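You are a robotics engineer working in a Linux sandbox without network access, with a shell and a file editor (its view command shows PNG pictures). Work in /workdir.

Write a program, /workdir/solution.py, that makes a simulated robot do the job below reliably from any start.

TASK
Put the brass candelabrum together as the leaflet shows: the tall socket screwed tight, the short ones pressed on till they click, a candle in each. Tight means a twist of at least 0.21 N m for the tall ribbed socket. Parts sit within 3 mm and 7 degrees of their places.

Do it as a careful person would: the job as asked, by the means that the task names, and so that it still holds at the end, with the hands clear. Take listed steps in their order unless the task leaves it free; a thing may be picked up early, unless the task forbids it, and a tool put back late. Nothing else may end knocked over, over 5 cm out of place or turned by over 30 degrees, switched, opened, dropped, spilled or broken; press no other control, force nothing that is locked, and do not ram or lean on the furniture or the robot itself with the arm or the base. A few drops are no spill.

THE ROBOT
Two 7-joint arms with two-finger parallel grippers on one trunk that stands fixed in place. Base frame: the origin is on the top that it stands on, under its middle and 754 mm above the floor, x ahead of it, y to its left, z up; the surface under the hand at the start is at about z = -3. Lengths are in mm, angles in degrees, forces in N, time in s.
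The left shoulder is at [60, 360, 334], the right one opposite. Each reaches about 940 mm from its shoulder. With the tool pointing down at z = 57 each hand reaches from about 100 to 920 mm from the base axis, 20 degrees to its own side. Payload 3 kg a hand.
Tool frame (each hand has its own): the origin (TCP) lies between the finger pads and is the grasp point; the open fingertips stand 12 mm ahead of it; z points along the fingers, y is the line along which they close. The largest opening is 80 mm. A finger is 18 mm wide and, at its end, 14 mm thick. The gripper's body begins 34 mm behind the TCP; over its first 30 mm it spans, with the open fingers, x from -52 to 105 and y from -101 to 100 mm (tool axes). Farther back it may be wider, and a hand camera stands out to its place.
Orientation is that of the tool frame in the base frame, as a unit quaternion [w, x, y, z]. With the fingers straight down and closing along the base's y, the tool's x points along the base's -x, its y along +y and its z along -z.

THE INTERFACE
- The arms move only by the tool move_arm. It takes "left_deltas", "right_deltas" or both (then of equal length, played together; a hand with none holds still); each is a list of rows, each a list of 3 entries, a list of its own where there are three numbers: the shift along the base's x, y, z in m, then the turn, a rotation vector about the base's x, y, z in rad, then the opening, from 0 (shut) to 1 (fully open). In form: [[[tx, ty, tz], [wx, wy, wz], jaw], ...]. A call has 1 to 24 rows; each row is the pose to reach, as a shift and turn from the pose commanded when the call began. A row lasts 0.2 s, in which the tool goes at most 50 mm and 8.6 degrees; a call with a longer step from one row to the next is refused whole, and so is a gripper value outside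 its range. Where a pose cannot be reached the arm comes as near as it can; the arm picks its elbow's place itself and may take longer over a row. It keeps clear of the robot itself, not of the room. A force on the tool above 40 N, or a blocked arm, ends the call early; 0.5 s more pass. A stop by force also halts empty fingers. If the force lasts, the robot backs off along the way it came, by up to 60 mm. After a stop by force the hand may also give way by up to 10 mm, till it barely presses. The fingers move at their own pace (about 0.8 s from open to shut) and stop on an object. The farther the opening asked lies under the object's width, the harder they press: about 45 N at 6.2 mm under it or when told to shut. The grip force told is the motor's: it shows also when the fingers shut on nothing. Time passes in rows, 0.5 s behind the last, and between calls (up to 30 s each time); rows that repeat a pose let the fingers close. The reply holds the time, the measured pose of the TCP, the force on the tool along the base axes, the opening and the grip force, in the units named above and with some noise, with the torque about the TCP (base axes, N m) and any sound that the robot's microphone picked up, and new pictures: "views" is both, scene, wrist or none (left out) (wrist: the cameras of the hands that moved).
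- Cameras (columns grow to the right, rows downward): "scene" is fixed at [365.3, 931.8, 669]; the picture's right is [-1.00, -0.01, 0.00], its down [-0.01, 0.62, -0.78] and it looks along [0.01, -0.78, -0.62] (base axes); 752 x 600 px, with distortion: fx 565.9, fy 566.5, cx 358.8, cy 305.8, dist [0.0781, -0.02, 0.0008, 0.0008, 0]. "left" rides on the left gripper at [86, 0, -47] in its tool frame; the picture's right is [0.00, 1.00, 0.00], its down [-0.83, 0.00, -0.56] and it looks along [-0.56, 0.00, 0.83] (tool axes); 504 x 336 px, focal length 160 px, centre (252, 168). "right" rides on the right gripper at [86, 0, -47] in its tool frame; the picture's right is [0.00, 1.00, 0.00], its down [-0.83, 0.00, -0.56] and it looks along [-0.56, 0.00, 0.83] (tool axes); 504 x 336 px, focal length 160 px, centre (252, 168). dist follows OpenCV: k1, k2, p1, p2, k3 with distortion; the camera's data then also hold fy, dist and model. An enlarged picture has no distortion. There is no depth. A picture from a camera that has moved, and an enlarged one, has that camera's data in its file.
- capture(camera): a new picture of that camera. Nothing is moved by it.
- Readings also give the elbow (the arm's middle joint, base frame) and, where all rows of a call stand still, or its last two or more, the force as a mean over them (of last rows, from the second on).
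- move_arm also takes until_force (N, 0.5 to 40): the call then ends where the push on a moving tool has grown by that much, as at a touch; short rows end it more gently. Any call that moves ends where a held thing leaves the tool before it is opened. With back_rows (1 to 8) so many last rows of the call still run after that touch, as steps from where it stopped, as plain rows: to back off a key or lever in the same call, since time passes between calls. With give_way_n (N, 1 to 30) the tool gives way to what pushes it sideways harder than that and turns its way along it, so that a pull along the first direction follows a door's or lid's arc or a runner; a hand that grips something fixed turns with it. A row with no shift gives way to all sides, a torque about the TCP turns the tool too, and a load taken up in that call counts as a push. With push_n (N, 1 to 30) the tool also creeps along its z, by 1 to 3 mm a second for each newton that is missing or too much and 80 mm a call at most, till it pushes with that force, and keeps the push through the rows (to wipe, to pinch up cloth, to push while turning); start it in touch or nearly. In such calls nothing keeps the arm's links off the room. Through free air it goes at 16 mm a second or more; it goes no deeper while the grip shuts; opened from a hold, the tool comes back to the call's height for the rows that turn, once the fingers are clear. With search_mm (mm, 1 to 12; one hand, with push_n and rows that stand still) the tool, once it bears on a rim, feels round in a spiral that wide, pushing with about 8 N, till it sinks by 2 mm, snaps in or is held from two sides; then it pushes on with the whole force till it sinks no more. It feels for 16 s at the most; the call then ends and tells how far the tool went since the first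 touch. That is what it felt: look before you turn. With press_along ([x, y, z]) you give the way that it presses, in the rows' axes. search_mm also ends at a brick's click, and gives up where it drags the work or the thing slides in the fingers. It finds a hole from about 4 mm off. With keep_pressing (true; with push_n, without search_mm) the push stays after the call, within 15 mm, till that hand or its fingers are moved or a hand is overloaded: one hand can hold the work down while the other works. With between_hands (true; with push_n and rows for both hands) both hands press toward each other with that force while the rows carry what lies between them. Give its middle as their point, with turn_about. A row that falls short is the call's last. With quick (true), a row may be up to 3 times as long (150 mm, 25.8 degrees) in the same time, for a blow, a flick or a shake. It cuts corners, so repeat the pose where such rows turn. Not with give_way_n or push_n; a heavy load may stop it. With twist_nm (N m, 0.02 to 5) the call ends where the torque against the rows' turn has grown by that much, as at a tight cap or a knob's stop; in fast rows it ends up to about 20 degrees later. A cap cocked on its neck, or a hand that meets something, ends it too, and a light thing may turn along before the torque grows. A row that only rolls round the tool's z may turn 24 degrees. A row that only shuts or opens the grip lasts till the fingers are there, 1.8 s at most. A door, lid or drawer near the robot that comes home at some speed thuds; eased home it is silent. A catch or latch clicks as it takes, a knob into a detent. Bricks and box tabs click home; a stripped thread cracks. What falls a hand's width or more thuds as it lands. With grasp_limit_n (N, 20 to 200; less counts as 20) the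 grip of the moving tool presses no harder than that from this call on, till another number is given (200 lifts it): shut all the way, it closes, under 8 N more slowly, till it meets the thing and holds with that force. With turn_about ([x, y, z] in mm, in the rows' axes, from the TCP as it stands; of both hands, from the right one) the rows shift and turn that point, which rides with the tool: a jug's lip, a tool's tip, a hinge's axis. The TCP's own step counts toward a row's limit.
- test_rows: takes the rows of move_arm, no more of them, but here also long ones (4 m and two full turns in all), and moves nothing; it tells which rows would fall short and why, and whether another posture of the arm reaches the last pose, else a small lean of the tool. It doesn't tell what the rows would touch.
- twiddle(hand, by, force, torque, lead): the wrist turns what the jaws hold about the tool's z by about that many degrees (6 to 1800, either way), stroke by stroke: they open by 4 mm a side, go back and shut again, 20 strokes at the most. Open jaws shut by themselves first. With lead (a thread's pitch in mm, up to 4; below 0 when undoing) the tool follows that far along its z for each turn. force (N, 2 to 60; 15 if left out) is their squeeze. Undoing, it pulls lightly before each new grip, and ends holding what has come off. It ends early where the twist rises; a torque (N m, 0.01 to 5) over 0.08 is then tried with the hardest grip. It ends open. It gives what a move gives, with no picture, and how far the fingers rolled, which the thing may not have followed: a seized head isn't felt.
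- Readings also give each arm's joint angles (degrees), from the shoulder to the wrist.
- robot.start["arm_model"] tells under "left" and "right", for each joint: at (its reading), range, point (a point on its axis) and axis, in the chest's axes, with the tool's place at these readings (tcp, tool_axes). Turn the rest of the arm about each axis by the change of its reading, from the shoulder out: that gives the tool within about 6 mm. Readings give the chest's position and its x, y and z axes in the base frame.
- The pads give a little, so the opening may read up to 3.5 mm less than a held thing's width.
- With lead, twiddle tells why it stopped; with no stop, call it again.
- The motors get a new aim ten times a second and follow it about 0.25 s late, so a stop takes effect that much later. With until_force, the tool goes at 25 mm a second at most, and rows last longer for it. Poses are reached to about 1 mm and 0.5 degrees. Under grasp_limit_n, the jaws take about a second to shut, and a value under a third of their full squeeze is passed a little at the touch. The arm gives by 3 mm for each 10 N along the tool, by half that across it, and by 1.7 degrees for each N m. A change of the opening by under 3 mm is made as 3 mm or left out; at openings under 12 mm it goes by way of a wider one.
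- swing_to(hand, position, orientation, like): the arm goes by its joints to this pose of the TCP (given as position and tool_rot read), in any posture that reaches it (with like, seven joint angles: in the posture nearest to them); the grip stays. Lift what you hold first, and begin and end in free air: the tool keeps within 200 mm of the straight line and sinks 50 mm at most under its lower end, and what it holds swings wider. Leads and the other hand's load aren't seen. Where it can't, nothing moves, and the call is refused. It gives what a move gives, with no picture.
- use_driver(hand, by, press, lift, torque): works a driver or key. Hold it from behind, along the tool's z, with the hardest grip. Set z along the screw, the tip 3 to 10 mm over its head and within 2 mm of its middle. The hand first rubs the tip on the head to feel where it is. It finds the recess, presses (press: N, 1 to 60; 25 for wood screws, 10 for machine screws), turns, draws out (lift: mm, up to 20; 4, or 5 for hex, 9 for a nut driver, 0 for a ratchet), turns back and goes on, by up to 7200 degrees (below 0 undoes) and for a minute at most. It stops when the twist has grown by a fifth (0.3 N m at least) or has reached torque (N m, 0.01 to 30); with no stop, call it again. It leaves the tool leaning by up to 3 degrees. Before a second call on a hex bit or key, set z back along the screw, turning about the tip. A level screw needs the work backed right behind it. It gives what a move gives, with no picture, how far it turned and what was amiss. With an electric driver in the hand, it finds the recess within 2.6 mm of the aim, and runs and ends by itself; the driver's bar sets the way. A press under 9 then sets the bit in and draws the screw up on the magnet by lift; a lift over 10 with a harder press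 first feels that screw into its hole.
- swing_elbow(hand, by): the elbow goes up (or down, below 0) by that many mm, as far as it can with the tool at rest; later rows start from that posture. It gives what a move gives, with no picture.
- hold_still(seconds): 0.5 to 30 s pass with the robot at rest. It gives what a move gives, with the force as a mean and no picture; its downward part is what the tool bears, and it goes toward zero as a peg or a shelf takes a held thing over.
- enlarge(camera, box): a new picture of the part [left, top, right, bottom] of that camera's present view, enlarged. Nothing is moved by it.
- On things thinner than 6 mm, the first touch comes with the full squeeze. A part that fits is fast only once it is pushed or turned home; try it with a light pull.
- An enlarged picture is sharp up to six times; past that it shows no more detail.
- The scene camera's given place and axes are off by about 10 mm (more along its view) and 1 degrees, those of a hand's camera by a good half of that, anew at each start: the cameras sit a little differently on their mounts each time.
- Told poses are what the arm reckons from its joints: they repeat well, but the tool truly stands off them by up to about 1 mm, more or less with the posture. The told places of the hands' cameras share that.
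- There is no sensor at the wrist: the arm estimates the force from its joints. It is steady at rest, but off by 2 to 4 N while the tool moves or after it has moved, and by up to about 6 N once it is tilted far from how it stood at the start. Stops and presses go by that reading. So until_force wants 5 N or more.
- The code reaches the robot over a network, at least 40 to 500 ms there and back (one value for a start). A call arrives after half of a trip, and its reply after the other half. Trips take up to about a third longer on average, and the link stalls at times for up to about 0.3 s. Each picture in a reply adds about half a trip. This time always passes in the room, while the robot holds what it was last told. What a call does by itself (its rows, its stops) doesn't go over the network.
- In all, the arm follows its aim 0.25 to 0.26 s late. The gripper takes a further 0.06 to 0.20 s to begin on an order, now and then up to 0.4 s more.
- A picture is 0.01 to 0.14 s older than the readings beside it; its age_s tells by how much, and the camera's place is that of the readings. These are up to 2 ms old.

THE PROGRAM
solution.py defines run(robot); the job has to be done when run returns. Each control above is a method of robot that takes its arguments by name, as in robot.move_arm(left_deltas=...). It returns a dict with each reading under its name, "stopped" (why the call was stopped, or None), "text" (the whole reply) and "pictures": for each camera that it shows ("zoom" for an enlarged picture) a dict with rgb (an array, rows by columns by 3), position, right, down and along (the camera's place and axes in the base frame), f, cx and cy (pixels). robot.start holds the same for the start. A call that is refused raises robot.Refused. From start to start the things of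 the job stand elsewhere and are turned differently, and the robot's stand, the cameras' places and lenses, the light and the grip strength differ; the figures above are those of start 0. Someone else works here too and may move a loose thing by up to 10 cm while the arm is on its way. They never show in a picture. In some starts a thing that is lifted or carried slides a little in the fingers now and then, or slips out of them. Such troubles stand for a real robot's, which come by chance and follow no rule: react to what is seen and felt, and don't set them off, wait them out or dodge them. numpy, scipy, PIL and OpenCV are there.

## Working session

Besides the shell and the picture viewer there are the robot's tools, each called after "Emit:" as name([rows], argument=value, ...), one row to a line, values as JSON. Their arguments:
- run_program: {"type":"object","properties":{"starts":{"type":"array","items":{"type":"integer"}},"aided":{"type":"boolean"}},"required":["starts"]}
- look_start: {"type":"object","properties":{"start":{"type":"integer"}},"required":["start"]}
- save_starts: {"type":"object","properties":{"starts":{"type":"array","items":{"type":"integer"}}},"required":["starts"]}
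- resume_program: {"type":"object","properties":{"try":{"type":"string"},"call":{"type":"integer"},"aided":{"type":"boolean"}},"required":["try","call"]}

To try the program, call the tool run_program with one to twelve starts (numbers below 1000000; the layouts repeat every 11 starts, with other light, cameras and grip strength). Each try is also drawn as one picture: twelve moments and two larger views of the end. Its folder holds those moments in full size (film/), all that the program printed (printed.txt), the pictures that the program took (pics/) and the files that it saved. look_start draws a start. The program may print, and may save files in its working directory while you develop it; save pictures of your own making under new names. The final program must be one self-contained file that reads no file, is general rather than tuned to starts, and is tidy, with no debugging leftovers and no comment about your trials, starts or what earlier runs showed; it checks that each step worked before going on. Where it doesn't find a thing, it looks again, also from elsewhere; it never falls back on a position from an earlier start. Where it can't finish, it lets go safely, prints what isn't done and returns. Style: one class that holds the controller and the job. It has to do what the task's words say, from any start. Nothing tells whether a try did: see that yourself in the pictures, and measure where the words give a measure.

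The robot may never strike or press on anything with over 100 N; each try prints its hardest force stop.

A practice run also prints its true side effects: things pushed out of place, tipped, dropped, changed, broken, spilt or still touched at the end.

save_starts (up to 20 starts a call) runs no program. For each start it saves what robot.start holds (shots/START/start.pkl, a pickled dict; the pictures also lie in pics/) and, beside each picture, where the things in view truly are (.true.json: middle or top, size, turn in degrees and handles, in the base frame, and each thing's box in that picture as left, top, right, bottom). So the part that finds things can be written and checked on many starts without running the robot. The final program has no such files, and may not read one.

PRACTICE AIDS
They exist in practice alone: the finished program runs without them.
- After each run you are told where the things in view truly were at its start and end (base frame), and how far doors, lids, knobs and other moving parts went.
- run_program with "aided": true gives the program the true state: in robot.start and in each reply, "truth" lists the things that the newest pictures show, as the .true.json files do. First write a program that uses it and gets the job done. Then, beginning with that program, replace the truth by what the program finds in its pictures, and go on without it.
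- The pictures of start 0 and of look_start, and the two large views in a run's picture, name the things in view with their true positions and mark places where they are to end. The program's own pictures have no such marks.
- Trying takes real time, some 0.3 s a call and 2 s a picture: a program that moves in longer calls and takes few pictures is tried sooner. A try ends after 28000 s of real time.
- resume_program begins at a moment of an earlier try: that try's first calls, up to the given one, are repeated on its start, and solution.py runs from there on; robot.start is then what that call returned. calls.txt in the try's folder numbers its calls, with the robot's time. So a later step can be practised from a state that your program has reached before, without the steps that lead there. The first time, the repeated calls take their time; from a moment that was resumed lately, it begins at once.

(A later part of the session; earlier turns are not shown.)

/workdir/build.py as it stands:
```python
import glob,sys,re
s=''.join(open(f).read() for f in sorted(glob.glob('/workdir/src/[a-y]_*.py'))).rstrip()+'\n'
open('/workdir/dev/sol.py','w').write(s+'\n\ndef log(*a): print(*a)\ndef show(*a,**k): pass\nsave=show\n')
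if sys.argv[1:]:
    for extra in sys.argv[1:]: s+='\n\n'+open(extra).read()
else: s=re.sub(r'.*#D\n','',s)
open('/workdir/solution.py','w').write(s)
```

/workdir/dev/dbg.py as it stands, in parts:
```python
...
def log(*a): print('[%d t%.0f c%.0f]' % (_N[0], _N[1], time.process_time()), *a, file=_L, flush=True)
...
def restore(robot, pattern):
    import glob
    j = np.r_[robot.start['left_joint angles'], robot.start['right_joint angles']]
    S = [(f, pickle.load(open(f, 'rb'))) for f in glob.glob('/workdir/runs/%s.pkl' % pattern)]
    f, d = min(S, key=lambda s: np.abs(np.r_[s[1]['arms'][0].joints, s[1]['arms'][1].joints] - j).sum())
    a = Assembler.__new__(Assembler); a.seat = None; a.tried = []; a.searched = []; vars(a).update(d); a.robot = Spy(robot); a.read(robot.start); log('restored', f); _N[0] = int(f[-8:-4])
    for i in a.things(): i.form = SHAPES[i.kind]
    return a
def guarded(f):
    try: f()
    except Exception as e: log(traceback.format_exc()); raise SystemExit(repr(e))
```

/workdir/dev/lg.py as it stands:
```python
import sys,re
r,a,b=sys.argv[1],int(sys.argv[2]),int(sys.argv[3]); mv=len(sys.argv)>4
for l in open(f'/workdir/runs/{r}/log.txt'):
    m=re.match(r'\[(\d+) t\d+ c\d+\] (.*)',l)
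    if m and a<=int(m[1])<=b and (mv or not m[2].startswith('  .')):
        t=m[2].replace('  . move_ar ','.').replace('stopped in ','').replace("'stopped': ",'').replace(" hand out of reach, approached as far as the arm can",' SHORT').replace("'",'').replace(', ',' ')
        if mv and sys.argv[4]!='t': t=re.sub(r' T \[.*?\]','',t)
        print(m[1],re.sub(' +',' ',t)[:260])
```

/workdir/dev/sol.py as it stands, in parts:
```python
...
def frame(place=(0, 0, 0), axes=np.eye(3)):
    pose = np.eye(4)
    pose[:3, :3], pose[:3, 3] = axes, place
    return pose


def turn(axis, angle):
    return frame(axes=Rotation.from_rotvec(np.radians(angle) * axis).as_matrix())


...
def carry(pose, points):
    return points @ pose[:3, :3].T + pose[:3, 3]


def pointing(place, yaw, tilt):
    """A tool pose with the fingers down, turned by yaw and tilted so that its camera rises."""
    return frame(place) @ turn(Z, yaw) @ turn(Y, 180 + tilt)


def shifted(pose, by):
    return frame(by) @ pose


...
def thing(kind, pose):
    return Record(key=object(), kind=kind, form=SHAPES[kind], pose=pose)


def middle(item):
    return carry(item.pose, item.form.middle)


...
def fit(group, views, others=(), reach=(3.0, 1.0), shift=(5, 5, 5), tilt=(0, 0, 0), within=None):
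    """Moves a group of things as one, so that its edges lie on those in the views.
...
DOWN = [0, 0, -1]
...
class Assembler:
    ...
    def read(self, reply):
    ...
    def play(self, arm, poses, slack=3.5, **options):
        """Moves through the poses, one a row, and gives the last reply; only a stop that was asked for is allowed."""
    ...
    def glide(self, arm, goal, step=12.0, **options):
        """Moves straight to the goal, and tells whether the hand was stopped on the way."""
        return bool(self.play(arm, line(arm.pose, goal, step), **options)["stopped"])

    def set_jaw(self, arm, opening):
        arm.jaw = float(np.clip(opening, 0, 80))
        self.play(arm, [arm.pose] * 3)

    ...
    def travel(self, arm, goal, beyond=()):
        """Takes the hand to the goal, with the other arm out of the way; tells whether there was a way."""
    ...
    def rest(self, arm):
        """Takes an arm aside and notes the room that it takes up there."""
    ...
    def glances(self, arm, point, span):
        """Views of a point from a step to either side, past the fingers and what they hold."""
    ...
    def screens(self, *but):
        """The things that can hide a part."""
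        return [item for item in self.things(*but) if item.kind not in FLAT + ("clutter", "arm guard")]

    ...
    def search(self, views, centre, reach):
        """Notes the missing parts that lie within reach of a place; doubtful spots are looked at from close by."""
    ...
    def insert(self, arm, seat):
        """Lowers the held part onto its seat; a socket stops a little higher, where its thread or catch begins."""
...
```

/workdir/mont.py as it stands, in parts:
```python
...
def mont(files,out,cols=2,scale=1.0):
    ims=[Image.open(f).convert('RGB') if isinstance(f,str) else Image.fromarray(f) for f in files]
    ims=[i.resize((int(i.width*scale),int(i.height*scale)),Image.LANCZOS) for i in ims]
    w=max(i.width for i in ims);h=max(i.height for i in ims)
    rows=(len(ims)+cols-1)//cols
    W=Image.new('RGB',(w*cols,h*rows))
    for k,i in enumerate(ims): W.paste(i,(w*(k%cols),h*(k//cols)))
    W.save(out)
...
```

Emit:
resume_program(try="027_start28", call=639, aided=true)

```text
start 28: the program ran to its end; ended at 1056 s after 13 calls; force stops 0; side effects: branch cup4 is still touched; picture: runs/028_start28/film.png
truly, at the start (base frame, mm): candelabrum foot middle [230.0, 119.0, 80.0], turned -118.0 degrees; brass ball middle [261.0, 482.0, 17.0], turned -38.0 degrees; curved arm middle [397.0, 392.0, 17.0], turned -89.0 degrees; curved arm middle [335.0, 391.0, 17.0], turned -89.0 degrees; drip pan middle [267.0, 415.0, 7.0], turned -89.0 degrees; short candle middle [397.0, -74.0, 52.0], turned -89.0 degrees; drip pan middle [267.0, 340.0, 7.0], turned -89.0 degrees; short candle middle [398.0, -126.0, 52.0], turned -89.0 degrees; drip pan middle [197.0, 379.0, 7.0], turned -89.0 degrees; short candle middle [399.0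, -178.0, 52.0], turned -89.0 degrees; drip pan middle [174.0, 292.0, 7.0], turned -154.0 degrees; short candle middle [399.0, -230.0, 52.0], turned -89.0 degrees; drip pan middle [207.0, -91.0, 7.0], turned -89.0 degrees; short candle middle [400.0, -282.0, 52.0], turned -89.0 degrees; tall ribbed socket middle [268.0, -110.0, 19.0], turned 121.0 degrees; short socket middle [330.0, -142.0, 17.0], turned -125.0 degrees
truly, at the end (base frame, mm): candelabrum foot middle [230.0, 119.0, 80.0], turned -118.0 degrees; tall column middle [230.0, 119.0, 57.0], turned 35.0 degrees; brass ball middle [229.0, 120.0, 139.0], turned -141.0 degrees; curved arm middle [230.0, 119.0, 123.0], turned -118.0 degrees; curved arm middle [230.0, 119.0, 107.0], turned -28.0 degrees; short candle middle [397.0, -74.0, 52.0], turned -89.0 degrees; drip pan middle [230.0, 119.0, 159.0], turned -42.0 degrees; short candle middle [398.0, -126.0, 52.0], turned -89.0 degrees; drip pan middle [276.0, 207.0, 129.0], turned -102.0 degrees; short candle middle [399.0, -178.0, 52.0], turned -89.0 degrees; drip pan middle [318.0, 72.0, 113.0], turned 17.0 degrees; drip pan middle [142.0, 166.0, 113.0], turned -151.0 degrees; tall ribbed socket middle [230.0, 119.0, 185.0], turned -55.0 degrees; short socket middle [140.0, 166.0, 132.0], turned -79.0 degrees; brass parts board middle [292.0, 390.0, -3.0], turned -89.0 degrees; candle board middle [299.0, -180.0, 8.0], turned -89.0 degrees
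```

```bash
cd /workdir; cat runs/028_start28/log.txt | cut -c1-220; python3 - <<'E'
import sys,glob; sys.path.insert(0,'/workdir'); import mont, numpy as np
from PIL import Image
F=sorted(glob.glob('/workdir/runs/028_start28/p_*.png')); print(F)
mont.mont([np.array(Image.open(f)) for f in F],'/workdir/v/a.png',4,.7)
E
```

```text
[0 t0 c0] {'OPENBLAS_NUM_THREADS': '1', 'OMP_NUM_THREADS': '1'}
[0 t0 c1] restored /workdir/runs/027_start28/state/0572.pkl
[640 t0 c1] T held [('candelabrum foot', [230.0, 119.0, 80.0], 0)]
[641 t1049 c1]   . move_ar r 3  [142.5, 167.4, 142.6] F [1.9, 0.6, -3.3] T [0.06, -0.37, -0.01] o 37.6 0.0 [ 74  15   7 130  -3  35 -24] 
[642 t1049 c1] T open [('candelabrum foot', [230.0, 119.0, 80.0], 0)]
[643 t1050 c1]   . move_ar r 5  [142.5, 167.4, 142.6] F [1.7, 0.7, -3.3] T [0.06, -0.37, -0.01] o 38.0 0.1 [ 74  15   7 130  -3  35 -24] 
[644 t1050 c1] T wait [('candelabrum foot', [230.0, 119.0, 80.0], 0)]
[645 t1052 c1]   . move_ar r 3  [140.7, 167.2, 143.3] F [-1.4, -1.9, -1.3] T [0.04, -0.22, -0.07] o 29.7 24.8 [ 74  15   7 131  -3  35 -24] 
[646 t1052 c1] T shut [('candelabrum foot', [230.0, 119.0, 80.0], 0)]
[647 t1053 c1]   . move_ar r 3  [142.2, 167.4, 142.3] F [1.6, -2.0, -4.9] T [0.25, -0.28, 0.0] o 38.0 0.0 [ 74  15   7 131  -3  35 -23] 
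[648 t1053 c1] T open2 [('candelabrum foot', [230.0, 119.0, 80.0], 0)]
[649 t1055 c1]   . move_ar r 4  [142.3, 166.9, 142.2] F [0.8, -1.0, 1.2] T [0.05, -0.17, 0.09] o 38.0 0.0 [ 75  15   6 131  -2  34 -12] 
[650 t1055 c1] T turn [('candelabrum foot', [230.0, 119.0, 80.0], 0)]
[651 t1056 c1]   . move_ar r 13 {'until_force': 6} [142.4, 167.0, 142.5] F [1.2, -0.8, -1.3] T [0.1, -0.16, 0.09] o 38.0 0.1 [ 75  15   6 131  -2  34 -12] {'stopped': 'stopped in row 5 (right hand): touch'}
[652 t1056 c1] T up [('candelabrum foot', [230.0, 119.0, 80.0], 0)]
['/workdir/runs/028_start28/p_640_held.png', '/workdir/runs/028_start28/p_642_open.png', '/workdir/runs/028_start28/p_644_wait.png', '/workdir/runs/028_start28/p_646_shut.png', '/workdir/runs/028_start28/p_648_open2.png', '/workdir/runs/028_start28/p_650_turn.png', '/workdir/runs/028_start28/p_652_up.png']
```

View /workdir/v/a.png

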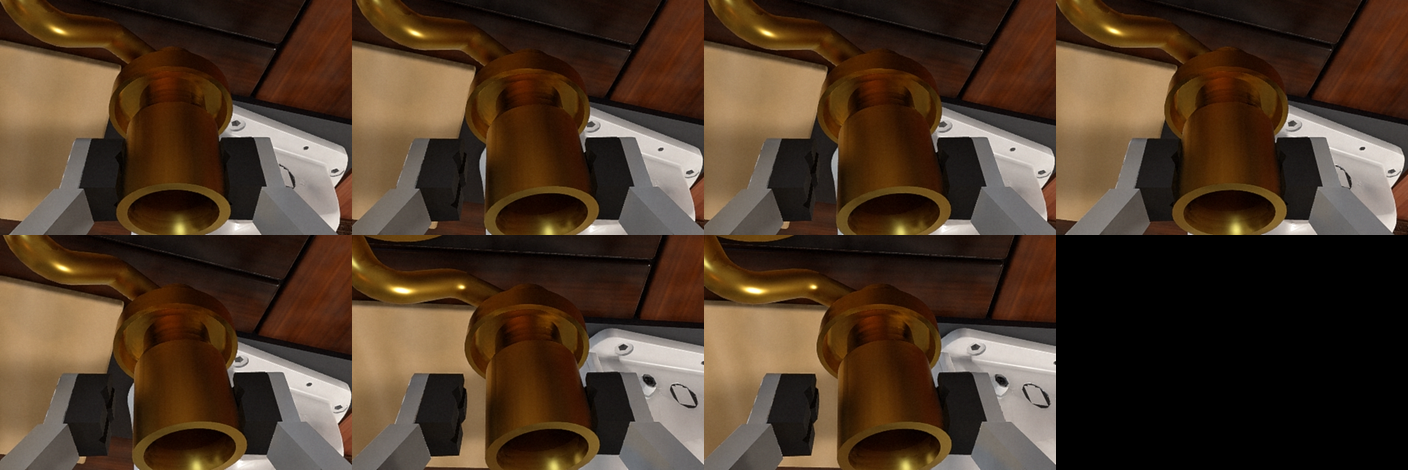

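```bash
cd /workdir && cat > dev/t_x.py <<'E'
def run(robot):
    a = restore(robot, '027_start28/state/0572'); arm = a.arms[1]; arm.jaw = 0; _N[0] = 639
    def T(tag):
        r = a.robot.enlarge(camera='right', box=[162, 150, 342, 270])
        cv2.imwrite('p_%d_%s.png' % (_N[0], tag), r['pictures']['zoom']['rgb'][..., ::-1])
        log('T', tag)
    def go():
        home = arm.pose
        a.set_jaw(arm, 38.7)
        for k in range(2): a.read(a.robot.hold_still(seconds=10))
        T('wait')
        for f in (8, 16, 26):
            a.play(arm, [arm.pose] * 10, push_n=f, press_along=DOWN); T('down')
            if arm.pose[2, 3] < home[2, 3] - 8: break
        a.play(arm, [arm.pose] * 6, push_n=1, press_along=DOWN)
        for ang in (8, -16, 8):
            a.glide(arm, arm.pose @ turn(Y, ang)); T('rock')
    guarded(go)
def save(*a): pass
E
python3 build.py dev/dbg.py dev/t_x.py
cat > dev/pp.py <<'E'
import sys,glob,os; sys.path.insert(0,'/workdir'); import mont, numpy as np
from PIL import Image
r=sorted(glob.glob('/workdir/runs/0*'))[-1]
os.system(f"sed 's/  . move_ar//' {r}/log.txt | tail -n +3| cut -c1-200")
F=sorted(glob.glob(r+'/p_*.png'))
mont.mont([np.array(Image.open(f)) for f in F],'/workdir/v/a.png',5,.5)
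E
```

```text
(no output)
```

Emit:
resume_program(try="027_start28", call=639, aided=true)

```text
start 28: the program ran to its end; ended at 1083 s after 17 calls; force stops 0; side effects: branch cup4 is still touched; picture: runs/029_start28/film.png
truly, at the start (base frame, mm): candelabrum foot middle [230.0, 119.0, 80.0], turned -118.0 degrees; brass ball middle [261.0, 482.0, 17.0], turned -38.0 degrees; curved arm middle [397.0, 392.0, 17.0], turned -89.0 degrees; curved arm middle [335.0, 391.0, 17.0], turned -89.0 degrees; drip pan middle [267.0, 415.0, 7.0], turned -89.0 degrees; short candle middle [397.0, -74.0, 52.0], turned -89.0 degrees; drip pan middle [267.0, 340.0, 7.0], turned -89.0 degrees; short candle middle [398.0, -126.0, 52.0], turned -89.0 degrees; drip pan middle [197.0, 379.0, 7.0], turned -89.0 degrees; short candle middle [399.0, -178.0, 52.0], turned -89.0 degrees; drip pan middle [174.0, 292.0, 7.0], turned -154.0 degrees; short candle middle [399.0, -230.0, 52.0], turned -89.0 degrees; drip pan middle [207.0, -91.0, 7.0], turned -89.0 degrees; short candle middle [400.0, -282.0, 52.0], turned -89.0 degrees; tall ribbed socket middle [268.0, -110.0, 19.0], turned 121.0 degrees; short socket middle [330.0, -142.0, 17.0], turned -125.0 degrees
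truly, at the end (base frame, mm): candelabrum foot middle [230.0, 119.0, 80.0], turned -118.0 degrees; tall column middle [230.0, 119.0, 57.0], turned 35.0 degrees; brass ball middle [229.0, 120.0, 139.0], turned -141.0 degrees; curved arm middle [229.0, 119.0, 123.0], turned -118.0 degrees; curved arm middle [230.0, 119.0, 107.0], turned -28.0 degrees; short candle middle [397.0, -74.0, 52.0], turned -89.0 degrees; drip pan middle [230.0, 119.0, 159.0], turned -42.0 degrees; short candle middle [398.0, -126.0, 52.0], turned -89.0 degrees; drip pan middle [276.0, 207.0, 129.0], turned -102.0 degrees; short candle middle [399.0, -178.0, 52.0], turned -89.0 degrees; drip pan middle [319.0, 73.0, 113.0], turned 29.0 degrees; drip pan middle [142.0, 166.0, 113.0], turned -148.0 degrees; tall ribbed socket middle [230.0, 119.0, 185.0], turned -55.0 degrees; short socket middle [139.0, 165.0, 133.0], turned -67.0 degrees; brass parts board middle [292.0, 390.0, -3.0], turned -89.0 degrees; candle board middle [299.0, -180.0, 8.0], turned -89.0 degrees
```

```bash
cd /workdir && python3 dev/pp.py
```

```text
[640 t1048 c0]  r 3  [142.3, 167.4, 142.5] F [2.1, -2.0, -3.9] T [0.39, -0.31, 0.08] o 37.6 0.0 [ 74  15   7 130  -3  35 -24] 
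[641 t1059 c0]   . hold_st r 0 {'seconds': 10} [142.1, 167.2, 142.5] F [1.7, -2.8, -3.7] T [0.36, -0.3, 0.09] o 38.0 0.0 [ 74  15   7 130  -3  35 -24] 
[642 t1070 c0]   . hold_st r 0 {'seconds': 10} [141.9, 167.1, 142.5] F [1.3, -3.2, -3.5] T [0.35, -0.29, 0.1] o 38.0 0.0 [ 74  15   7 130  -3  35 -24] 
[643 t1070 c0] T wait
[644 t1072 c0]  r 10 {'push_n': 8, 'press_along': [0, 0, -1]} [141.9, 167.5, 142.3] F [0.2, -6.2, 7.7] T [0.18, -0.12, 0.09] o 38.6 0.1 [ 74  15   7 130  -2  35 -24] 
[645 t1072 c0] T down
[646 t1075 c0]  r 10 {'push_n': 16, 'press_along': [0, 0, -1]} [141.9, 167.8, 142.1] F [-0.6, -9.0, 13.9] T [0.09, -0.06, 0.07] o 38.9 0.0 [ 74  15   7 130  -2  35 -24] 
[647 t1075 c0] T down
[648 t1078 c0]  r 10 {'push_n': 26, 'press_along': [0, 0, -1]} [142.3, 168.3, 142.1] F [-1.3, -14.1, 25.6] T [-0.03, 0.16, 0.05] o 39.3 1.4 [ 74  15   7 130  -2  35 -24] 
[649 t1078 c0] T down
[650 t1079 c0]  r 6 {'push_n': 1, 'press_along': [0, 0, -1]} [142.0, 167.6, 142.2] F [1.2, -2.7, 1.1] T [0.15, -0.1, 0.13] o 38.3 0.1 [ 74  15   7 130  -3  35 -24] 
[651 t1080 c0]  r 2  [141.8, 168.3, 142.5] F [1.4, -2.4, 4.2] T [0.34, -0.04, 0.01] o 38.0 0.1 [ 75  16   7 128  -5  40 -21] {'right hand out of reach, approached as far as the arm can': 'row 2 (row 2
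[652 t1080 c0] T rock
[653 t1082 c0]  r 4  [142.7, 164.6, 142.9] F [1.4, -12.7, 7.5] T [-0.29, 0.02, 0.12] o 38.6 0.1 [ 68  13  12 138   8  20 -34] 
[654 t1082 c0] T rock
[655 t1083 c0]  r 3  [141.0, 166.9, 142.3] F [-2.4, -5.8, 2.8] T [0.32, -0.23, -0.09] o 38.9 0.7 [ 72  14   9 133   0  30 -26] 
[656 t1083 c0] T rock
```

View /workdir/v/a.png

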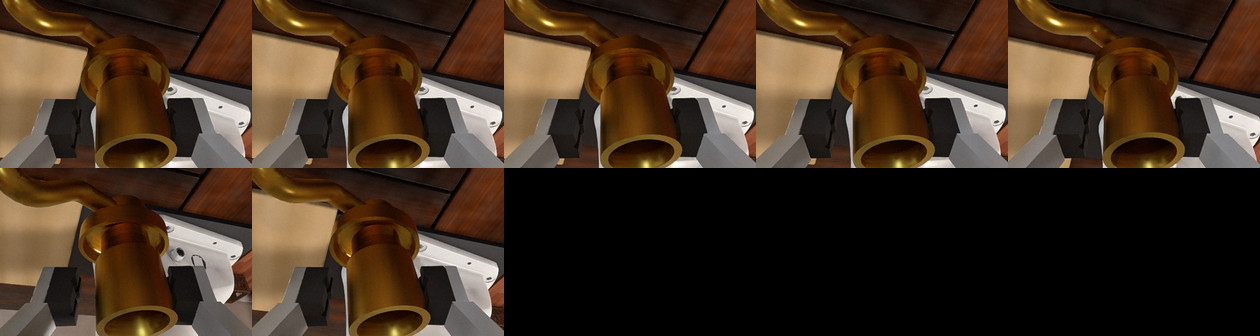

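```bash
cd /workdir && cat > dev/t_x.py <<'E'
def run(robot):
    a = restore(robot, '027_start28/state/0572'); arm = a.arms[1]; arm.jaw = 0; _N[0] = 639; arm.resting = False
    def foot():
        r = a.robot.enlarge(camera='scene', box=[380, 150, 500, 330])
        return next((np.array(t['centre'][:2]) for t in r['truth'] if 'tall ribbed' in t['name'] or 'foot' in t['name']), None)
    def go():
        arm = a.arms[1]
        a.set_jaw(arm, 38.7); a.glide(arm, shifted(arm.pose, 80 * Z), 8); a.rest(arm)
        arm = a.arms[0]; arm.jaw = 40
        top = [t for t in a.built if t.kind == 'tall socket'][0]
        p = carry(top.pose, 46 * Z)
        a.travel(arm, pointing(p + 60 * Z, 0, 0))
        v = a.glances(arm, middle(top), 110); it = thing(top.kind, top.pose); log(fit([it], v, a.screens(top), (4, 2, 1), (3, 3, 1.5)), it.pose[:3, 3] - top.pose[:3, 3])
        p = carry(it.pose, 46 * Z); f0 = foot(); log(f0)
        a.glide(arm, pointing(p, 0, 0), 4, until_force=8)
        for name, aside, lean, press, n in (('A', 0, 0, 0, 30), ('B', 0, 0, 1, 30)):
            for k in range(n):
                pose = pointing(p, 15 - k, lean) @ frame(aside * X)
                a.glide(arm, pose); a.set_jaw(arm, 0); o0 = arm.opening
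                if press:
                    a.play(arm, [arm.pose] * 6, push_n=24, press_along=DOWN); a.play(arm, [arm.pose] * 5, push_n=2, press_along=DOWN)
                o, q = arm.opening, arm.pose
                a.set_jaw(arm, o + 9); short = o + 9 - arm.opening
                log('R', name, k, o0, o, 'short %.1f shift %.1f' % (short, np.linalg.norm((arm.pose - q)[:2, 3])))
                if short > 0.4:
                    r = a.robot.enlarge(camera='left', box=[162, 150, 342, 270]); cv2.imwrite('p_%04d.png' % _N[0], r['pictures']['zoom']['rgb'][..., ::-1])
                    a.glide(arm, pose @ turn(Z, 20))
                    r = a.robot.enlarge(camera='left', box=[162, 150, 342, 270]); cv2.imwrite('p_%04d.png' % _N[0], r['pictures']['zoom']['rgb'][..., ::-1])
                    f1 = foot(); log('R foot', f1); p[:2] += f1 - f0; f0 = f1
    guarded(go)
def save(*a): pass
E
python3 build.py dev/dbg.py dev/t_x.py;  python3 dev/lg.py 027_start31 1310 1400 | grep -v "identify.* 0\.[0-3]" | cut -c1-200; python3 dev/lg.py 027_start24 375 440 t | cut -c1-250
```

```text
1318 check short socket 0.29 [-0.49 1.94 0.43 -1.54 -0.38 -0. ]
1331 check short socket 0.83 [-6.7 2.86 7.53 5.28 3.99 -0.08]
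1341 check short socket 0.47 [-3.87 -0.79 8.59 0.12 -0.02 0. ]
1350 check short socket 0.36 [ 0.12 1.56 -0.67 -2.09 -0.11 -0.01]
1350 TROUBLE the short socket does not sit in its place
1350 ===== trouble
1377 foot 0.40 [-2.41 2.7 1.28]
375 .r 3 [367.9 186.0 75.7] F [-0.2 1.9 -3.2] T [-0.3 -0.19 -0.06] o 29.4 26.0 [ 43 37 18 109 -18 38 -48] 
375 bring 1.6 [225.8 -6.75 211.44] [-0. -0. -1.] [-0.16 -0.99 0. ]
377 .r 10 [273.9 -14.3 278.3] F [0.5 0.4 -5.1] T [-0.14 0.05 -0.12] o 29.4 26.2 [ 42 -21 16 149 7 52 -28] 
379 .r 6 {until_force: 12} [226.5 -7.0 233.9] F [0.8 1.5 -3.9] T [-0.22 0.05 0.07] o 29.4 25.6 [ 46 -20 20 155 10 45 -24] 
381 .r 3 [195.6 -2.2 234.0] F [1.2 -0.8 -2.5] T [-0.06 0.13 -0.03] o 29.4 26.0 [ 48 -22 22 156 12 46 -20] 
384 .r 6 [257.4 -12.1 233.7] F [1.2 0.9 -3.1] T [-0.16 0.0 -0.03] o 29.4 26.8 [ 43 -18 18 153 8 44 -27] 
386 .r 3 [226.7 -6.2 234.2] F [-0.2 1.3 -2.7] T [-0.21 -0.19 -0.03] o 29.4 26.4 [ 45 -20 20 154 10 45 -24] 
387 grip [0.81 0.77 0.63] [-0.01 0.08 0.08 -0.16 0.1 -0. ]
387 aim 0.73 [ 0.46 -0.67 -0.25]
387 aim 0.81 [ 0.12 -0.21 -0. ]
388 .r 2 [225.9 -7.2 228.5] F [0.7 1.1 -3.5] T [-0.18 -0.06 -0.01] o 29.4 26.0 [ 45 -19 20 155 10 44 -24] 
389 .r 4 [225.8 -7.0 224.1] F [0.6 0.1 -2.8] T [-0.14 0.08 0.03] o 29.4 25.7 [ 45 -19 21 155 9 42 -23] 
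389 off [-0.04 0.04 12.58 0.18 -0.21 0.03]
390 .r 7 {until_force: 7} [225.9 -6.9 216.4] F [0.3 0.8 -3.4] T [-0.1 -0.03 0.03] o 29.4 25.7 [ 45 -18 21 156 9 41 -23] {row 6 (right hand): touch}
390 end [ 0.06 0.14 4.88 0.19 -0.05 -0.05]
391  . twiddle r 0 {by: 540 force: 20 torque: 0.315 lead: 1.25} [226.9 -7.6 214.4] F [-0.4 -0.5 -2.4] T [0.01 -0.1 -0.07] o 46.1 0.1 [ 38 -18 28 155 12 42 -24] {fingers rolled: 540.0 strokes: 5}
392  . twiddle r 0 {by: 540 force: 20 torque: 0.315 lead: 1.25} [225.9 -6.9 212.5] F [0.7 0.7 -1.7] T [-0.26 -0.01 -0.01] o 45.1 0.1 [ 37 -18 30 155 12 42 -24] {fingers rolled: 540.0 strokes: 5}
393  . twiddle r 0 {by: 540 force: 20 torque: 0.315 lead: 1.25} [228.7 -8.7 212.2] F [11.1 -1.1 2.1] T [-0.56 0.03 -0.01] o 42.6 0.1 [ 37 -17 28 155 12 42 -8] {the twist at the wrist rose to the torque asked for fingers rolled: 405.0 strokes: 5}
394 .r 3 [225.6 -7.0 211.7] F [0.7 4.3 0.8] T [-0.12 -0.08 0.12] o 29.8 26.2 [ 37 -17 29 155 12 43 -7] 
395 .r 5 [225.6 -7.0 211.7] F [0.6 4.7 0.8] T [-0.17 -0.08 0.23] o 29.8 25.9 [ 37 -17 29 155 12 43 -7] 
396 .r 5 [225.6 -7.0 211.7] F [0.5 4.7 0.8] T [-0.21 -0.03 0.18] o 29.8 26.2 [ 37 -17 29 155 12 43 -7] 
397 .r 5 [225.6 -7.0 211.7] F [0.6 4.5 0.7] T [-0.18 -0.06 0.36] o 29.8 25.9 [ 37 -17 29 155 12 43 -7] 
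398 .r 5 [225.6 -7.0 211.7] F [0.6 4.3 0.8] T [-0.2 -0.06 0.38] o 29.8 26.0 [ 37 -17 29 155 12 43 -7] 
399 .r 5 [225.6 -7.0 211.7] F [0.6 4.6 0.8] T [-0.17 -0.08 0.36] o 29.8 26.0 [ 37 -17 29 155 12 43 -6] 
400 .r 5 [225.6 -7.0 211.7] F [0.6 4.5 0.7] T [-0.19 -0.06 0.47] o 29.8 25.7 [ 37 -17 29 155 12 43 -6] 
401 .r 3 [228.4 -9.2 211.6] F [9.3 -3.5 1.0] T [-0.1 -0.03 0.2] o 36.8 0.1 [ 37 -17 29 155 12 43 -6] 
402 .r 4 [225.6 -8.2 230.9] F [0.6 0.2 -36.6] T [-0.17 -0.15 -0.09] o 39.0 0.1 [ 37 -20 28 154 13 47 -6] 
404 .r 4 [197.7 8.3 255.6] F [-0.3 0.6 -36.7] T [-0.35 -0.2 -0.1] o 39.0 0.0 [ 40 -23 30 151 14 52 -2] 
407 .r 8 [254.0 -24.2 255.7] F [2.6 2.2 -36.1] T [-0.57 0.0 0.0] o 39.0 0.2 [ 36 -23 25 152 12 51 -10] 
409 .r 4 [225.1 -8.7 239.7] F [0.0 -0.3 -1.7] T [-0.11 0.05 0.09] o 38.7 0.1 [ 38 -21 28 153 13 48 -6] 
409 check tall socket 0.23 [ 1.14 -2.22 0.37 -2.47 -2.26 -0.01]
411 .r 9 [286.8 28.1 252.9] F [-2.2 0.5 -2.4] T [-0.45 -0.09 -0.16] o 38.7 0.1 [ 32 22 21 106 13 104 23] 
413 .r 3 [272.0 56.8 255.5] F [1.6 -1.5 -1.7] T [-0.3 0.05 -0.4] o 38.7 0.0 [ 34 24 22 102 15 105 26] 
416 .r 6 [302.8 0.6 253.4] F [1.1 0.1 -1.0] T [-0.27 0.08 -0.3] o 38.7 0.1 [ 30 20 20 108 12 105 20] 
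418 .r 3 [286.3 27.9 253.1] F [1.9 -1.2 -1.6] T [-0.2 0.16 -0.36] o 38.7 0.0 [ 32 22 21 106 13 104 23] 
418 check tall socket 0.28 [ 0.14 1.4 -1.2 0.18 -3.58 0.02]
420 .r 8 [224.9 -8.5 285.3] F [-0.4 1.5 0.4] T [-0.28 -0.06 0.03] o 38.7 0.0 [ 40 -24 24 148 11 60 -5] 
422 .r 3 [197.4 8.5 285.4] F [1.3 0.1 0.9] T [-0.11 0.11 -0.1] o 38.7 0.1 [ 42 -23 27 147 13 60 -1] 
425 .r 6 [253.0 -25.3 285.5] F [-0.7 1.9 -0.8] T [-0.41 -0.03 0.08] o 38.7 0.0 [ 38 -24 21 148 10 60 -8] 
427 .r 3 [224.0 -8.4 285.6] F [0.2 0.0 0.3] T [-0.1 -0.07 0.04] o 38.7 0.0 [ 40 -24 24 148 12 60 -4] 
427 check tall socket 0.28 [-3.19 -3.68 8.88 -2.77 1.58 0. ]
429 .r 13 [225.2 -7.0 285.4] F [-0.5 -0.7 -0.6] T [0.0 -0.21 -0.05] o 38.7 0.1 [ 26 -30 36 150 27 58 73] 
431 .r 3 [241.4 21.3 285.0] F [0.8 1.6 -0.3] T [-0.39 0.08 -0.01] o 38.7 0.0 [ 24 -23 38 145 24 56 75] 
434 .r 6 [208.8 -34.4 285.0] F [0.2 0.9 -1.5] T [-0.32 -0.05 0.04] o 38.7 0.0 [ 29 -37 34 155 29 60 72] 
436 .r 3 [225.4 -7.3 285.8] F [-0.1 -1.2 -0.5] T [-0.04 -0.13 0.05] o 38.7 0.0 [ 26 -30 36 150 26 58 73] 
436 check tall socket 0.23 [-1.03 2.63 -0.49 0.81 1.66 -0. ]
436 TROUBLE the tall socket does not sit in its place
436 ===== trouble
437 .r 3 [227.0 -8.4 306.2] F [1.7 0.2 -0.6] T [-0.06 0.09 0.01] o 38.7 0.0 [ 26 -32 34 148 26 61 73] 
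438  . swing_e r 0 {by: 200} [226.9 -8.3 305.8] F [-0.3 -0.2 -0.2] T [-0.1 -0.02 0.01] o 38.7 0.1 [ 59 -26 4 150 8 57 87] {right SHORT: row 1}
440 .r 17 [225.4 21.9 302.0] F [1.1 -0.4 -1.0] T [-0.23 0.21 -0.16] o 38.7 0.1 [ 69 -3 2 124 -9 88 -16] 
```

Emit:
resume_program(try="027_start28", call=639, aided=true)

```text
start 28: the program ran to its end; ended at 1395 s after 256 calls; force stops 3, the hardest at 54 N; side effects: none; picture: runs/030_start28/film.png
truly, at the start (base frame, mm): candelabrum foot middle [230.0, 119.0, 80.0], turned -118.0 degrees; brass ball middle [261.0, 482.0, 17.0], turned -38.0 degrees; curved arm middle [397.0, 392.0, 17.0], turned -89.0 degrees; curved arm middle [335.0, 391.0, 17.0], turned -89.0 degrees; drip pan middle [267.0, 415.0, 7.0], turned -89.0 degrees; short candle middle [397.0, -74.0, 52.0], turned -89.0 degrees; drip pan middle [267.0, 340.0, 7.0], turned -89.0 degrees; short candle middle [398.0, -126.0, 52.0], turned -89.0 degrees; drip pan middle [197.0, 379.0, 7.0], turned -89.0 degrees; short candle middle [399.0, -178.0, 52.0], turned -89.0 degrees; drip pan middle [174.0, 292.0, 7.0], turned -154.0 degrees; short candle middle [399.0, -230.0, 52.0], turned -89.0 degrees; drip pan middle [207.0, -91.0, 7.0], turned -89.0 degrees; short candle middle [400.0, -282.0, 52.0], turned -89.0 degrees; tall ribbed socket middle [268.0, -110.0, 19.0], turned 121.0 degrees; short socket middle [330.0, -142.0, 17.0], turned -125.0 degrees
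truly, at the end (base frame, mm): candelabrum foot middle [228.0, 117.0, 80.0], turned -116.0 degrees; tall column middle [229.0, 117.0, 57.0], turned 37.0 degrees; brass ball middle [228.0, 117.0, 139.0], turned -139.0 degrees; curved arm middle [228.0, 117.0, 123.0], turned -116.0 degrees; curved arm middle [229.0, 117.0, 107.0], turned -26.0 degrees; drip pan middle [185.0, 27.0, 129.0], turned -25.0 degrees; short candle middle [397.0, -74.0, 52.0], turned -89.0 degrees; drip pan middle [228.0, 117.0, 159.0], turned -40.0 degrees; short candle middle [398.0, -126.0, 52.0], turned -89.0 degrees; short candle middle [399.0, -178.0, 52.0], turned -89.0 degrees; drip pan middle [319.0, 73.0, 113.0], turned 20.0 degrees; short candle middle [399.0, -230.0, 52.0], turned -89.0 degrees; drip pan middle [139.0, 161.0, 113.0], turned -145.0 degrees; short candle middle [400.0, -282.0, 52.0], turned -89.0 degrees; tall ribbed socket middle [228.0, 117.0, 185.0], turned -53.0 degrees; short socket middle [328.0, -141.0, 17.0], turned 148.0 degrees
```

```bash
cd /workdir && python3 dev/pp.py | grep -v "^\[[0-9]* t[0-9]* c[0-9]*\]  [lr]" | cut -d']' -f2-
```

```text
 0.7780940828700558 [-2.1  -2.67 -0.18]
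 [228. 117.]
 R A 0 29.7 29.7 short 0.1 shift 0.0
 R A 1 29.7 29.7 short 0.1 shift 0.0
 R A 2 29.7 29.7 short 0.1 shift 1.0
 R A 3 29.7 29.7 short 0.1 shift 0.1
 R A 4 29.7 29.7 short -0.2 shift 0.0
 R A 5 29.7 29.7 short -0.2 shift 0.0
 R A 6 29.7 29.7 short -0.2 shift 1.1
 R A 7 30.0 30.0 short 0.1 shift 0.0
 R A 8 30.0 30.0 short 0.1 shift 0.0
 R A 9 30.0 30.0 short 0.1 shift 0.8
 R A 10 30.0 30.0 short 0.1 shift 1.1
 R A 11 29.7 29.7 short -0.2 shift 0.1
 R A 12 29.7 29.7 short -0.2 shift 0.0
 R A 13 29.7 29.7 short -0.2 shift 0.0
 R A 14 29.7 29.7 short 0.1 shift 0.8
 R A 15 29.7 29.7 short 0.1 shift 0.0
 R A 16 29.7 29.7 short 0.1 shift 0.0
 R A 17 29.4 29.4 short -0.2 shift 0.0
 R A 18 29.4 29.4 short 0.1 shift 0.0
 R A 19 29.4 29.4 short 0.1 shift 0.0
 R A 20 29.0 29.0 short -0.3 shift 0.0
 R A 21 29.0 29.0 short 0.0 shift 0.0
 R A 22 29.0 29.0 short 0.0 shift 0.1
 R A 23 29.0 29.0 short 0.0 shift 0.0
 R A 24 29.0 29.0 short 0.0 shift 0.9
 R A 25 29.0 29.0 short 0.0 shift 0.8
 R A 26 29.0 29.0 short -0.3 shift 0.0
 R A 27 29.4 29.4 short 0.1 shift 0.5
 R A 28 29.4 29.4 short 0.1 shift 0.0
 R A 29 29.4 29.4 short -0.2 shift 0.1
 R B 0 29.4 29.4 short -0.2 shift 0.0
 R B 1 29.7 29.7 short 0.1 shift 0.0
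 R B 2 29.7 29.7 short 0.1 shift 0.4
 R B 3 29.7 29.7 short 0.1 shift 0.0
 R B 4 29.7 29.7 short -0.2 shift 0.0
 R B 5 29.7 29.7 short -0.2 shift 1.0
 R B 6 30.0 29.7 short -0.2 shift 0.0
 R B 7 30.0 30.0 short 0.1 shift 0.1
 R B 8 30.0 30.0 short 0.1 shift 0.1
 R B 9 30.0 30.0 short 0.1 shift 0.0
 R B 10 30.0 30.0 short 0.1 shift 0.2
 R B 11 29.7 29.7 short -0.2 shift 0.1
 R B 12 29.7 29.7 short -0.2 shift 0.5
 R B 13 29.7 29.7 short -0.2 shift 0.8
 R B 14 29.7 29.7 short 0.1 shift 0.0
 R B 15 29.7 29.7 short 0.1 shift 0.2
 R B 16 29.7 29.7 short 0.1 shift 0.0
 R B 17 29.4 29.4 short -0.2 shift 0.2
 R B 18 29.4 29.4 short 0.1 shift 0.8
 R B 19 29.4 29.4 short 0.1 shift 0.0
 R B 20 29.0 29.0 short 0.0 shift 0.6
 R B 21 29.0 29.0 short 0.0 shift 0.1
 R B 22 29.0 29.0 short 0.0 shift 0.0
 R B 23 29.0 29.0 short 0.0 shift 0.7
 R B 24 29.0 29.0 short 0.0 shift 0.1
 R B 25 29.0 29.0 short -0.3 shift 0.1
 R B 26 29.4 29.4 short 0.1 shift 0.9
 R B 27 29.4 29.4 short 0.1 shift 0.0
 R B 28 29.4 29.4 short 0.1 shift 0.0
 R B 29 29.4 29.4 short -0.2 shift 0.2
Traceback (most recent call last):
  File "/workdir/dev/pp.py", line 6, in <module>
    mont.mont([np.array(Image.open(f)) for f in F],'/workdir/v/a.png',5,.5)
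    ~~~~~~~~~^^^^^^^^^^^^^^^^^^^^^^^^^^^^^^^^^^^^^^^^^^^^^^^^^^^^^^^^^^^^^^
  File "/workdir/mont.py", line 6, in mont
    w=max(i.width for i in ims);h=max(i.height for i in ims)
ValueError: max() iterable argument is empty
```

```bash
cd /workdir && cat > dev/q3.py <<'E'
import re,glob,numpy as np
np.set_printoptions(precision=1,suppress=True,linewidth=200)
def P(l):
    m=re.search(r'(\[[-\d., ]*\]) F (\[[^\]]*\]) T (\[[^\]]*\]) o (\S+) (\S+)',l)
    return [np.array(eval(x)) for x in m.groups()] if m else None
for f in sorted(glob.glob('/workdir/runs/0*/log.txt')):
    L=[l for l in open(f) if P(l)]
    idx=[i for i,l in enumerate(L) if 'twiddle' in l]
    if not idx: continue
    s=f[14:26].ljust(12); c=P(L[idx[0]-1]); s+=' g%2.0f'%c[4]
    for i in idx[:6]:
        p=P(L[i]); s+=' | %s%.0f d%.1f F%.0f'%('*'*('rose' in L[i]),p[3],np.linalg.norm((p[0]-c[0])[:2]),np.linalg.norm((p[1]-c[1])[:2]))
    j=next((j for j in range(idx[-1]+2,min(idx[-1]+20,len(L)-1)) if P(L[j])[3]>33),None)
    if j:
        a,b,d=P(L[j-1]),P(L[j]),P(L[j+1]); s+=' || o %.1f short %.1f shift %.1f Fz %.0f'%(a[3],a[3]+9-b[3],np.linalg.norm((b[0]-a[0])[:2]),d[1][2])
    print(s)
E
python3 dev/q3.py; grep -n "limit" runs/030_start28/log.txt | cut -c1-250; python3 dev/lg.py 030_start28 639 648 m
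```

```text
178:[783 t1237 c1]   . move_ar l 6 {'push_n': 24, 'press_along': [0, 0, -1]} [227.9, 116.0, 201.5] F [1.0, 1.5, 1.0] T [-0.08, 0.12, 0.04] o 30.0 25.1 [ 30 -38  32 172  27  45  45] {'stopped': 'stopped in row 4 (left hand): the force on the tool pass
280:[868 t1357 c1]   . move_ar l 6 {'push_n': 24, 'press_along': [0, 0, -1]} [229.0, 115.8, 202.1] F [1.6, -0.2, -0.6] T [-0.16, 0.26, 0.0] o 29.0 25.2 [ 33 -37  28 172  24  44  30] {'stopped': 'stopped in row 4 (left hand): the force on the tool pas
286:[873 t1364 c1]   . move_ar l 6 {'push_n': 24, 'press_along': [0, 0, -1]} [229.0, 115.8, 202.0] F [3.0, -1.9, -0.3] T [-0.18, 0.26, -0.04] o 29.0 24.8 [ 33 -37  28 172  23  44  29] {'stopped': 'stopped in row 6 (left hand): the force on the tool p
640 .r 3 [142.3 167.4 142.5] F [2.1 -2.0 -3.9] o 37.6 0.0 [ 74 15 7 130 -3 35 -24] 
641 .r 11 [141.2 166.2 221.4] F [-1.6 -3.4 -3.0] o 38.6 0.0 [ 73 6 8 129 -1 46 -25] {heard: pop}
643 .r 24 [564.9 -353.8 355.8] F [-1.7 -2.1 -3.2] o 38.6 0.0 [ 33 -10 -31 124 -6 64 -3] 
644 .r 11 [429.5 -659.6 420.0] F [-0.5 -2.6 -1.4] o 38.6 0.0 [ 10 -22 -43 122 -15 75 14] 
646 .l 19 [230.2 119.5 263.6] F [2.0 -2.6 -0.2] o 40.3 0.0 [ 30 -47 27 167 22 59 37] 
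648 .l 3 [229.8 150.8 263.3] F [0.3 -0.8 -1.9] o 40.3 0.0 [ 30 -53 23 171 21 62 34] Traceback (most recent call last):
  File "/workdir/dev/q3.py", line 7, in <module>
    L=[l for l in open(f) if P(l)]
                             ~^^^
  File "/workdir/dev/q3.py", line 5, in P
    return [np.array(eval(x)) for x in m.groups()] if m else None
                     ~~~~^^^
  File "<string>", line 1
    [ 0.08 -0.14  0.09]
      ^^^^^^^^^^^^^^^^
SyntaxError: invalid syntax. Perhaps you forgot a comma?
```

```bash
cd /workdir && sed -i 's/return \[np.array(eval(x)) for x in m.groups()\] if m else None/return [np.squeeze(np.array(re.findall(r"-?[\\d.]+",x),float)) for x in m.groups()] if m else None/' dev/q3.py && python3 dev/q3.py
```

```text
013_start2/l g 0 | 45 d1.4 F1 | *45 d0.6 F1 | *46 d0.1 F0 || o 29.4 short -2.2 shift 0.0 Fz -0
014_start2/l g43 | 45 d0.3 F2 | *45 d0.5 F1 || o 29.4 short 0.3 shift 0.0 Fz -2
014_start5/l g26 | 45 d0.1 F2 | *45 d0.5 F2 || o 29.4 short 0.0 shift 0.1 Fz -0
014_start8/l g32 | 46 d1.0 F2 | *46 d1.2 F3 || o 29.1 short 0.0 shift 0.1 Fz 0
017_start22/ g35 | 47 d0.4 F5 | *46 d0.3 F5 || o 29.4 short 0.0 shift 0.0 Fz -0
017_start27/ g34 | 46 d0.4 F1 | *46 d0.6 F0 || o 29.1 short 0.0 shift 0.0 Fz -0
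017_start29/ g29 | 45 d0.2 F1 | *46 d2.1 F2 || o 29.6 short 0.0 shift 0.0 Fz -1
017_start31/ g27 | 29 d0.5 F2 | 45 d7.8 F1 | *46 d6.1 F1 || o 29.4 short -0.1 shift 0.0 Fz 1
017_start32/ g39 | 47 d0.3 F1 | *46 d0.4 F2 || o 29.3 short 0.1 shift 0.1 Fz -1
026_start27/ g 0 | 46 d0.5 F1 | 47 d0.7 F1 | *47 d1.4 F2 | *46 d4.9 F1 || o 29.1 short 0.0 shift 0.0 Fz -0
026_start29/ g28 | 45 d0.6 F3 | 46 d0.7 F3 | *45 d0.3 F3 || o 29.1 short 0.1 shift 0.0 Fz 0
027_start22/ g 0 | 45 d0.9 F1 | 45 d0.6 F1 | *45 d0.7 F0 || o 29.4 short 0.0 shift 0.0 Fz -0
027_start23/ g31 | 46 d0.3 F3 | 45 d1.6 F2 | *45 d0.4 F3 || o 29.4 short -0.2 shift 0.0 Fz -1
027_start24/ g26 | 46 d1.2 F1 | 45 d0.0 F0 | *43 d3.3 F11 || o 29.8 short 2.0 shift 3.6 Fz -37
027_start25/ g26 | 46 d0.4 F2 | 46 d0.7 F2 | *46 d0.3 F1 || o 29.8 short 0.0 shift 0.0 Fz 1
027_start26/ g30 | 46 d0.4 F1 | 47 d0.1 F2 | *46 d0.2 F1 || o 29.1 short 0.1 shift 0.0 Fz -1
027_start28/ g25 | 46 d0.1 F3 | 46 d0.3 F2 | *46 d2.0 F2 || o 29.4 short 0.1 shift 0.0 Fz -4
027_start30/ g42 | 46 d0.6 F2 | 46 d0.4 F2 | *45 d0.4 F2 || o 29.4 short -0.2 shift 0.0 Fz 0
027_start31/ g28 | 45 d3.4 F2 | 46 d3.1 F2 | *46 d2.6 F3 || o 29.9 short -0.1 shift 0.0 Fz 0
027_start32/ g39 | 45 d0.1 F2 | 45 d0.2 F1 | *45 d0.2 F3 || o 29.3 short 0.1 shift 0.0 Fz 0
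027_start38/ g31 | 46 d0.2 F3 | 45 d1.0 F3 | *45 d1.1 F3 || o 29.4 short 0.0 shift 0.0 Fz -1
027_start40/ g24 | 46 d0.9 F0 | 46 d0.9 F1 | *46 d0.7 F2 || o 29.1 short -0.1 shift 0.0 Fz -3
```

```bash
cd /workdir && grep -H "\] T [ABC] \|T fixed\|T before" runs/0{18,19,20,21,22,23,24}*/log.txt | cut -c1-140; f=$(grep -l "\] T C" runs/0*/log.txt | tail -1); grep -B14 -A3 -m1 "\] T C" $f | sed 's/  . move_ar//' | cut -c1-210
```

```text
runs/022_start22/log.txt:[854 t1374 c8] T before [([347.0, 8.0, 147.0], 0)]
runs/023_start22/log.txt:[853 t1374 c7] T before [([347.0, 8.0, 147.0], 0)]
runs/023_start22/log.txt:[856 t1382 c7] T A [([349.0, 8.0, 149.0], 7)]
runs/024_start22/log.txt:[853 t1376 c10] T before [([347.0, 8.0, 147.0], 0)]
runs/024_start22/log.txt:[856 t1383 c10] T A [([349.0, 8.0, 149.0], 7)]
runs/024_start22/log.txt:[867 t1407 c10] T fixed [([347.0, 9.0, 147.0], 1)]
runs/024_start22/log.txt:[892 t1447 c10] T B [([347.0, 9.0, 147.0], 1)]
runs/024_start22/log.txt:[924 t1497 c11] T C [([347.0, 9.0, 147.0], 1)]
runs/024_start22/log.txt:[952 t1540 c11] T B [([347.0, 9.0, 147.0], 1)]
runs/024_start22/log.txt:[984 t1590 c11] T C [([347.0, 9.0, 147.0], 0)]
runs/024_start22/log.txt:[1002 t1621 c11] T A [([347.0, 9.0, 147.0], 0)]
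runs/024_start22/log.txt:[1033 t1670 c12] T C [([347.0, 9.0, 147.0], 0)]
[911 t1478 c11]  r 14 {'until_force': 5} [408.5, 199.7, 187.9] F [0.8, 1.8, 0.4] T [-0.13, 0.2, 0.01] o 0.0 21.7 [ 43  29  18 101 -11  52  -7] {'stopped': 'stopped in row 11 (right hand): touch'}
[912 t1479 c11]  r 4  [408.5, 199.8, 187.8] F [0.5, 1.6, 2.2] T [-0.1, 0.19, 0.03] o 0.0 21.8 [ 43  29  18 101 -11  52  -7] 
[913 t1481 c11]  r 4  [408.3, 200.0, 187.5] F [0.0, 1.6, 4.4] T [-0.1, 0.21, 0.03] o 0.0 20.9 [ 43  29  18 101 -11  52  -7] 
[914 t1482 c11]  r 4  [408.1, 200.1, 186.9] F [-0.2, 1.4, 5.7] T [-0.07, 0.2, 0.11] o 0.0 21.4 [ 43  29  18 101 -11  51  -7] 
[915 t1484 c11]  r 4  [408.3, 199.8, 186.6] F [-0.4, 1.2, 7.4] T [0.0, 0.2, 0.11] o 0.0 21.8 [ 43  29  18 101 -11  51  -7] 
[916 t1485 c11]  r 4  [407.7, 200.1, 186.4] F [-0.9, 1.0, 8.6] T [-0.01, 0.21, 0.11] o 0.0 21.3 [ 43  29  18 101 -11  51  -7] 
[917 t1486 c11]  r 4  [408.2, 200.3, 186.3] F [-1.1, 0.9, 9.5] T [0.01, 0.22, 0.12] o 0.0 21.9 [ 43  30  18 101 -11  51  -7] 
[918 t1488 c11]  r 4  [408.0, 200.6, 186.0] F [-1.0, 0.6, 10.4] T [-0.01, 0.23, 0.1] o 0.0 21.1 [ 43  30  18 101 -11  51  -7] 
[919 t1489 c11]  r 4  [407.6, 200.8, 185.1] F [-1.2, 1.2, 12.7] T [-0.01, 0.3, 0.17] o 0.0 21.7 [ 43  30  18 101 -11  51  -7] 
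[920 t1491 c11]  r 4  [407.7, 200.9, 184.9] F [-2.2, 1.0, 14.7] T [-0.01, 0.28, 0.14] o 0.0 21.7 [ 43  30  18 101 -11  51  -7] 
[921 t1492 c11]  r 4  [408.0, 201.0, 184.3] F [-2.5, 1.3, 15.8] T [-0.02, 0.25, 0.14] o 0.0 21.1 [ 43  30  18 101 -11  51  -7] 
[922 t1494 c11]  r 4  [407.4, 201.9, 184.1] F [-3.4, 0.6, 17.0] T [-0.07, 0.33, 0.12] o 0.0 21.9 [ 43  30  18 101 -11  51  -7] 
[923 t1495 c11]  r 4  [407.3, 201.7, 183.8] F [-3.4, 0.9, 17.8] T [0.01, 0.35, 0.12] o 0.0 21.4 [ 43  30  18 101 -11  51  -7] 
[924 t1497 c11]  r 6 {'push_n': 3, 'press_along': [0, 0, -1]} [407.1, 200.1, 184.5] F [-1.0, 1.6, 3.0] T [0.04, 0.07, 0.11] o 0.0 21.0 [ 43  30  18 101 -11  51  -7] 
[924 t1497 c11] T C [([347.0, 9.0, 147.0], 1)]
[925 t1499 c11]  r 3  [408.6, 199.3, 182.6] F [0.0, -0.7, -0.2] T [0.15, 0.16, 0.05] o 41.9 0.0 [ 43  30  17 101 -11  51  -7] 
[926 t1501 c11]  r 5  [408.0, 199.1, 217.6] F [-0.2, -0.8, -0.7] T [0.07, -0.09, 0.08] o 41.9 0.0 [ 42  27  18 100 -10  55  -8] 
[928 t1502 c11]  r 1  [409.2, 199.3, 200.1] F [1.1, 0.2, -0.4] T [-0.14, 0.29, -0.11] o 41.9 0.1 [ 42  28  18 101 -11  53  -8] 
```

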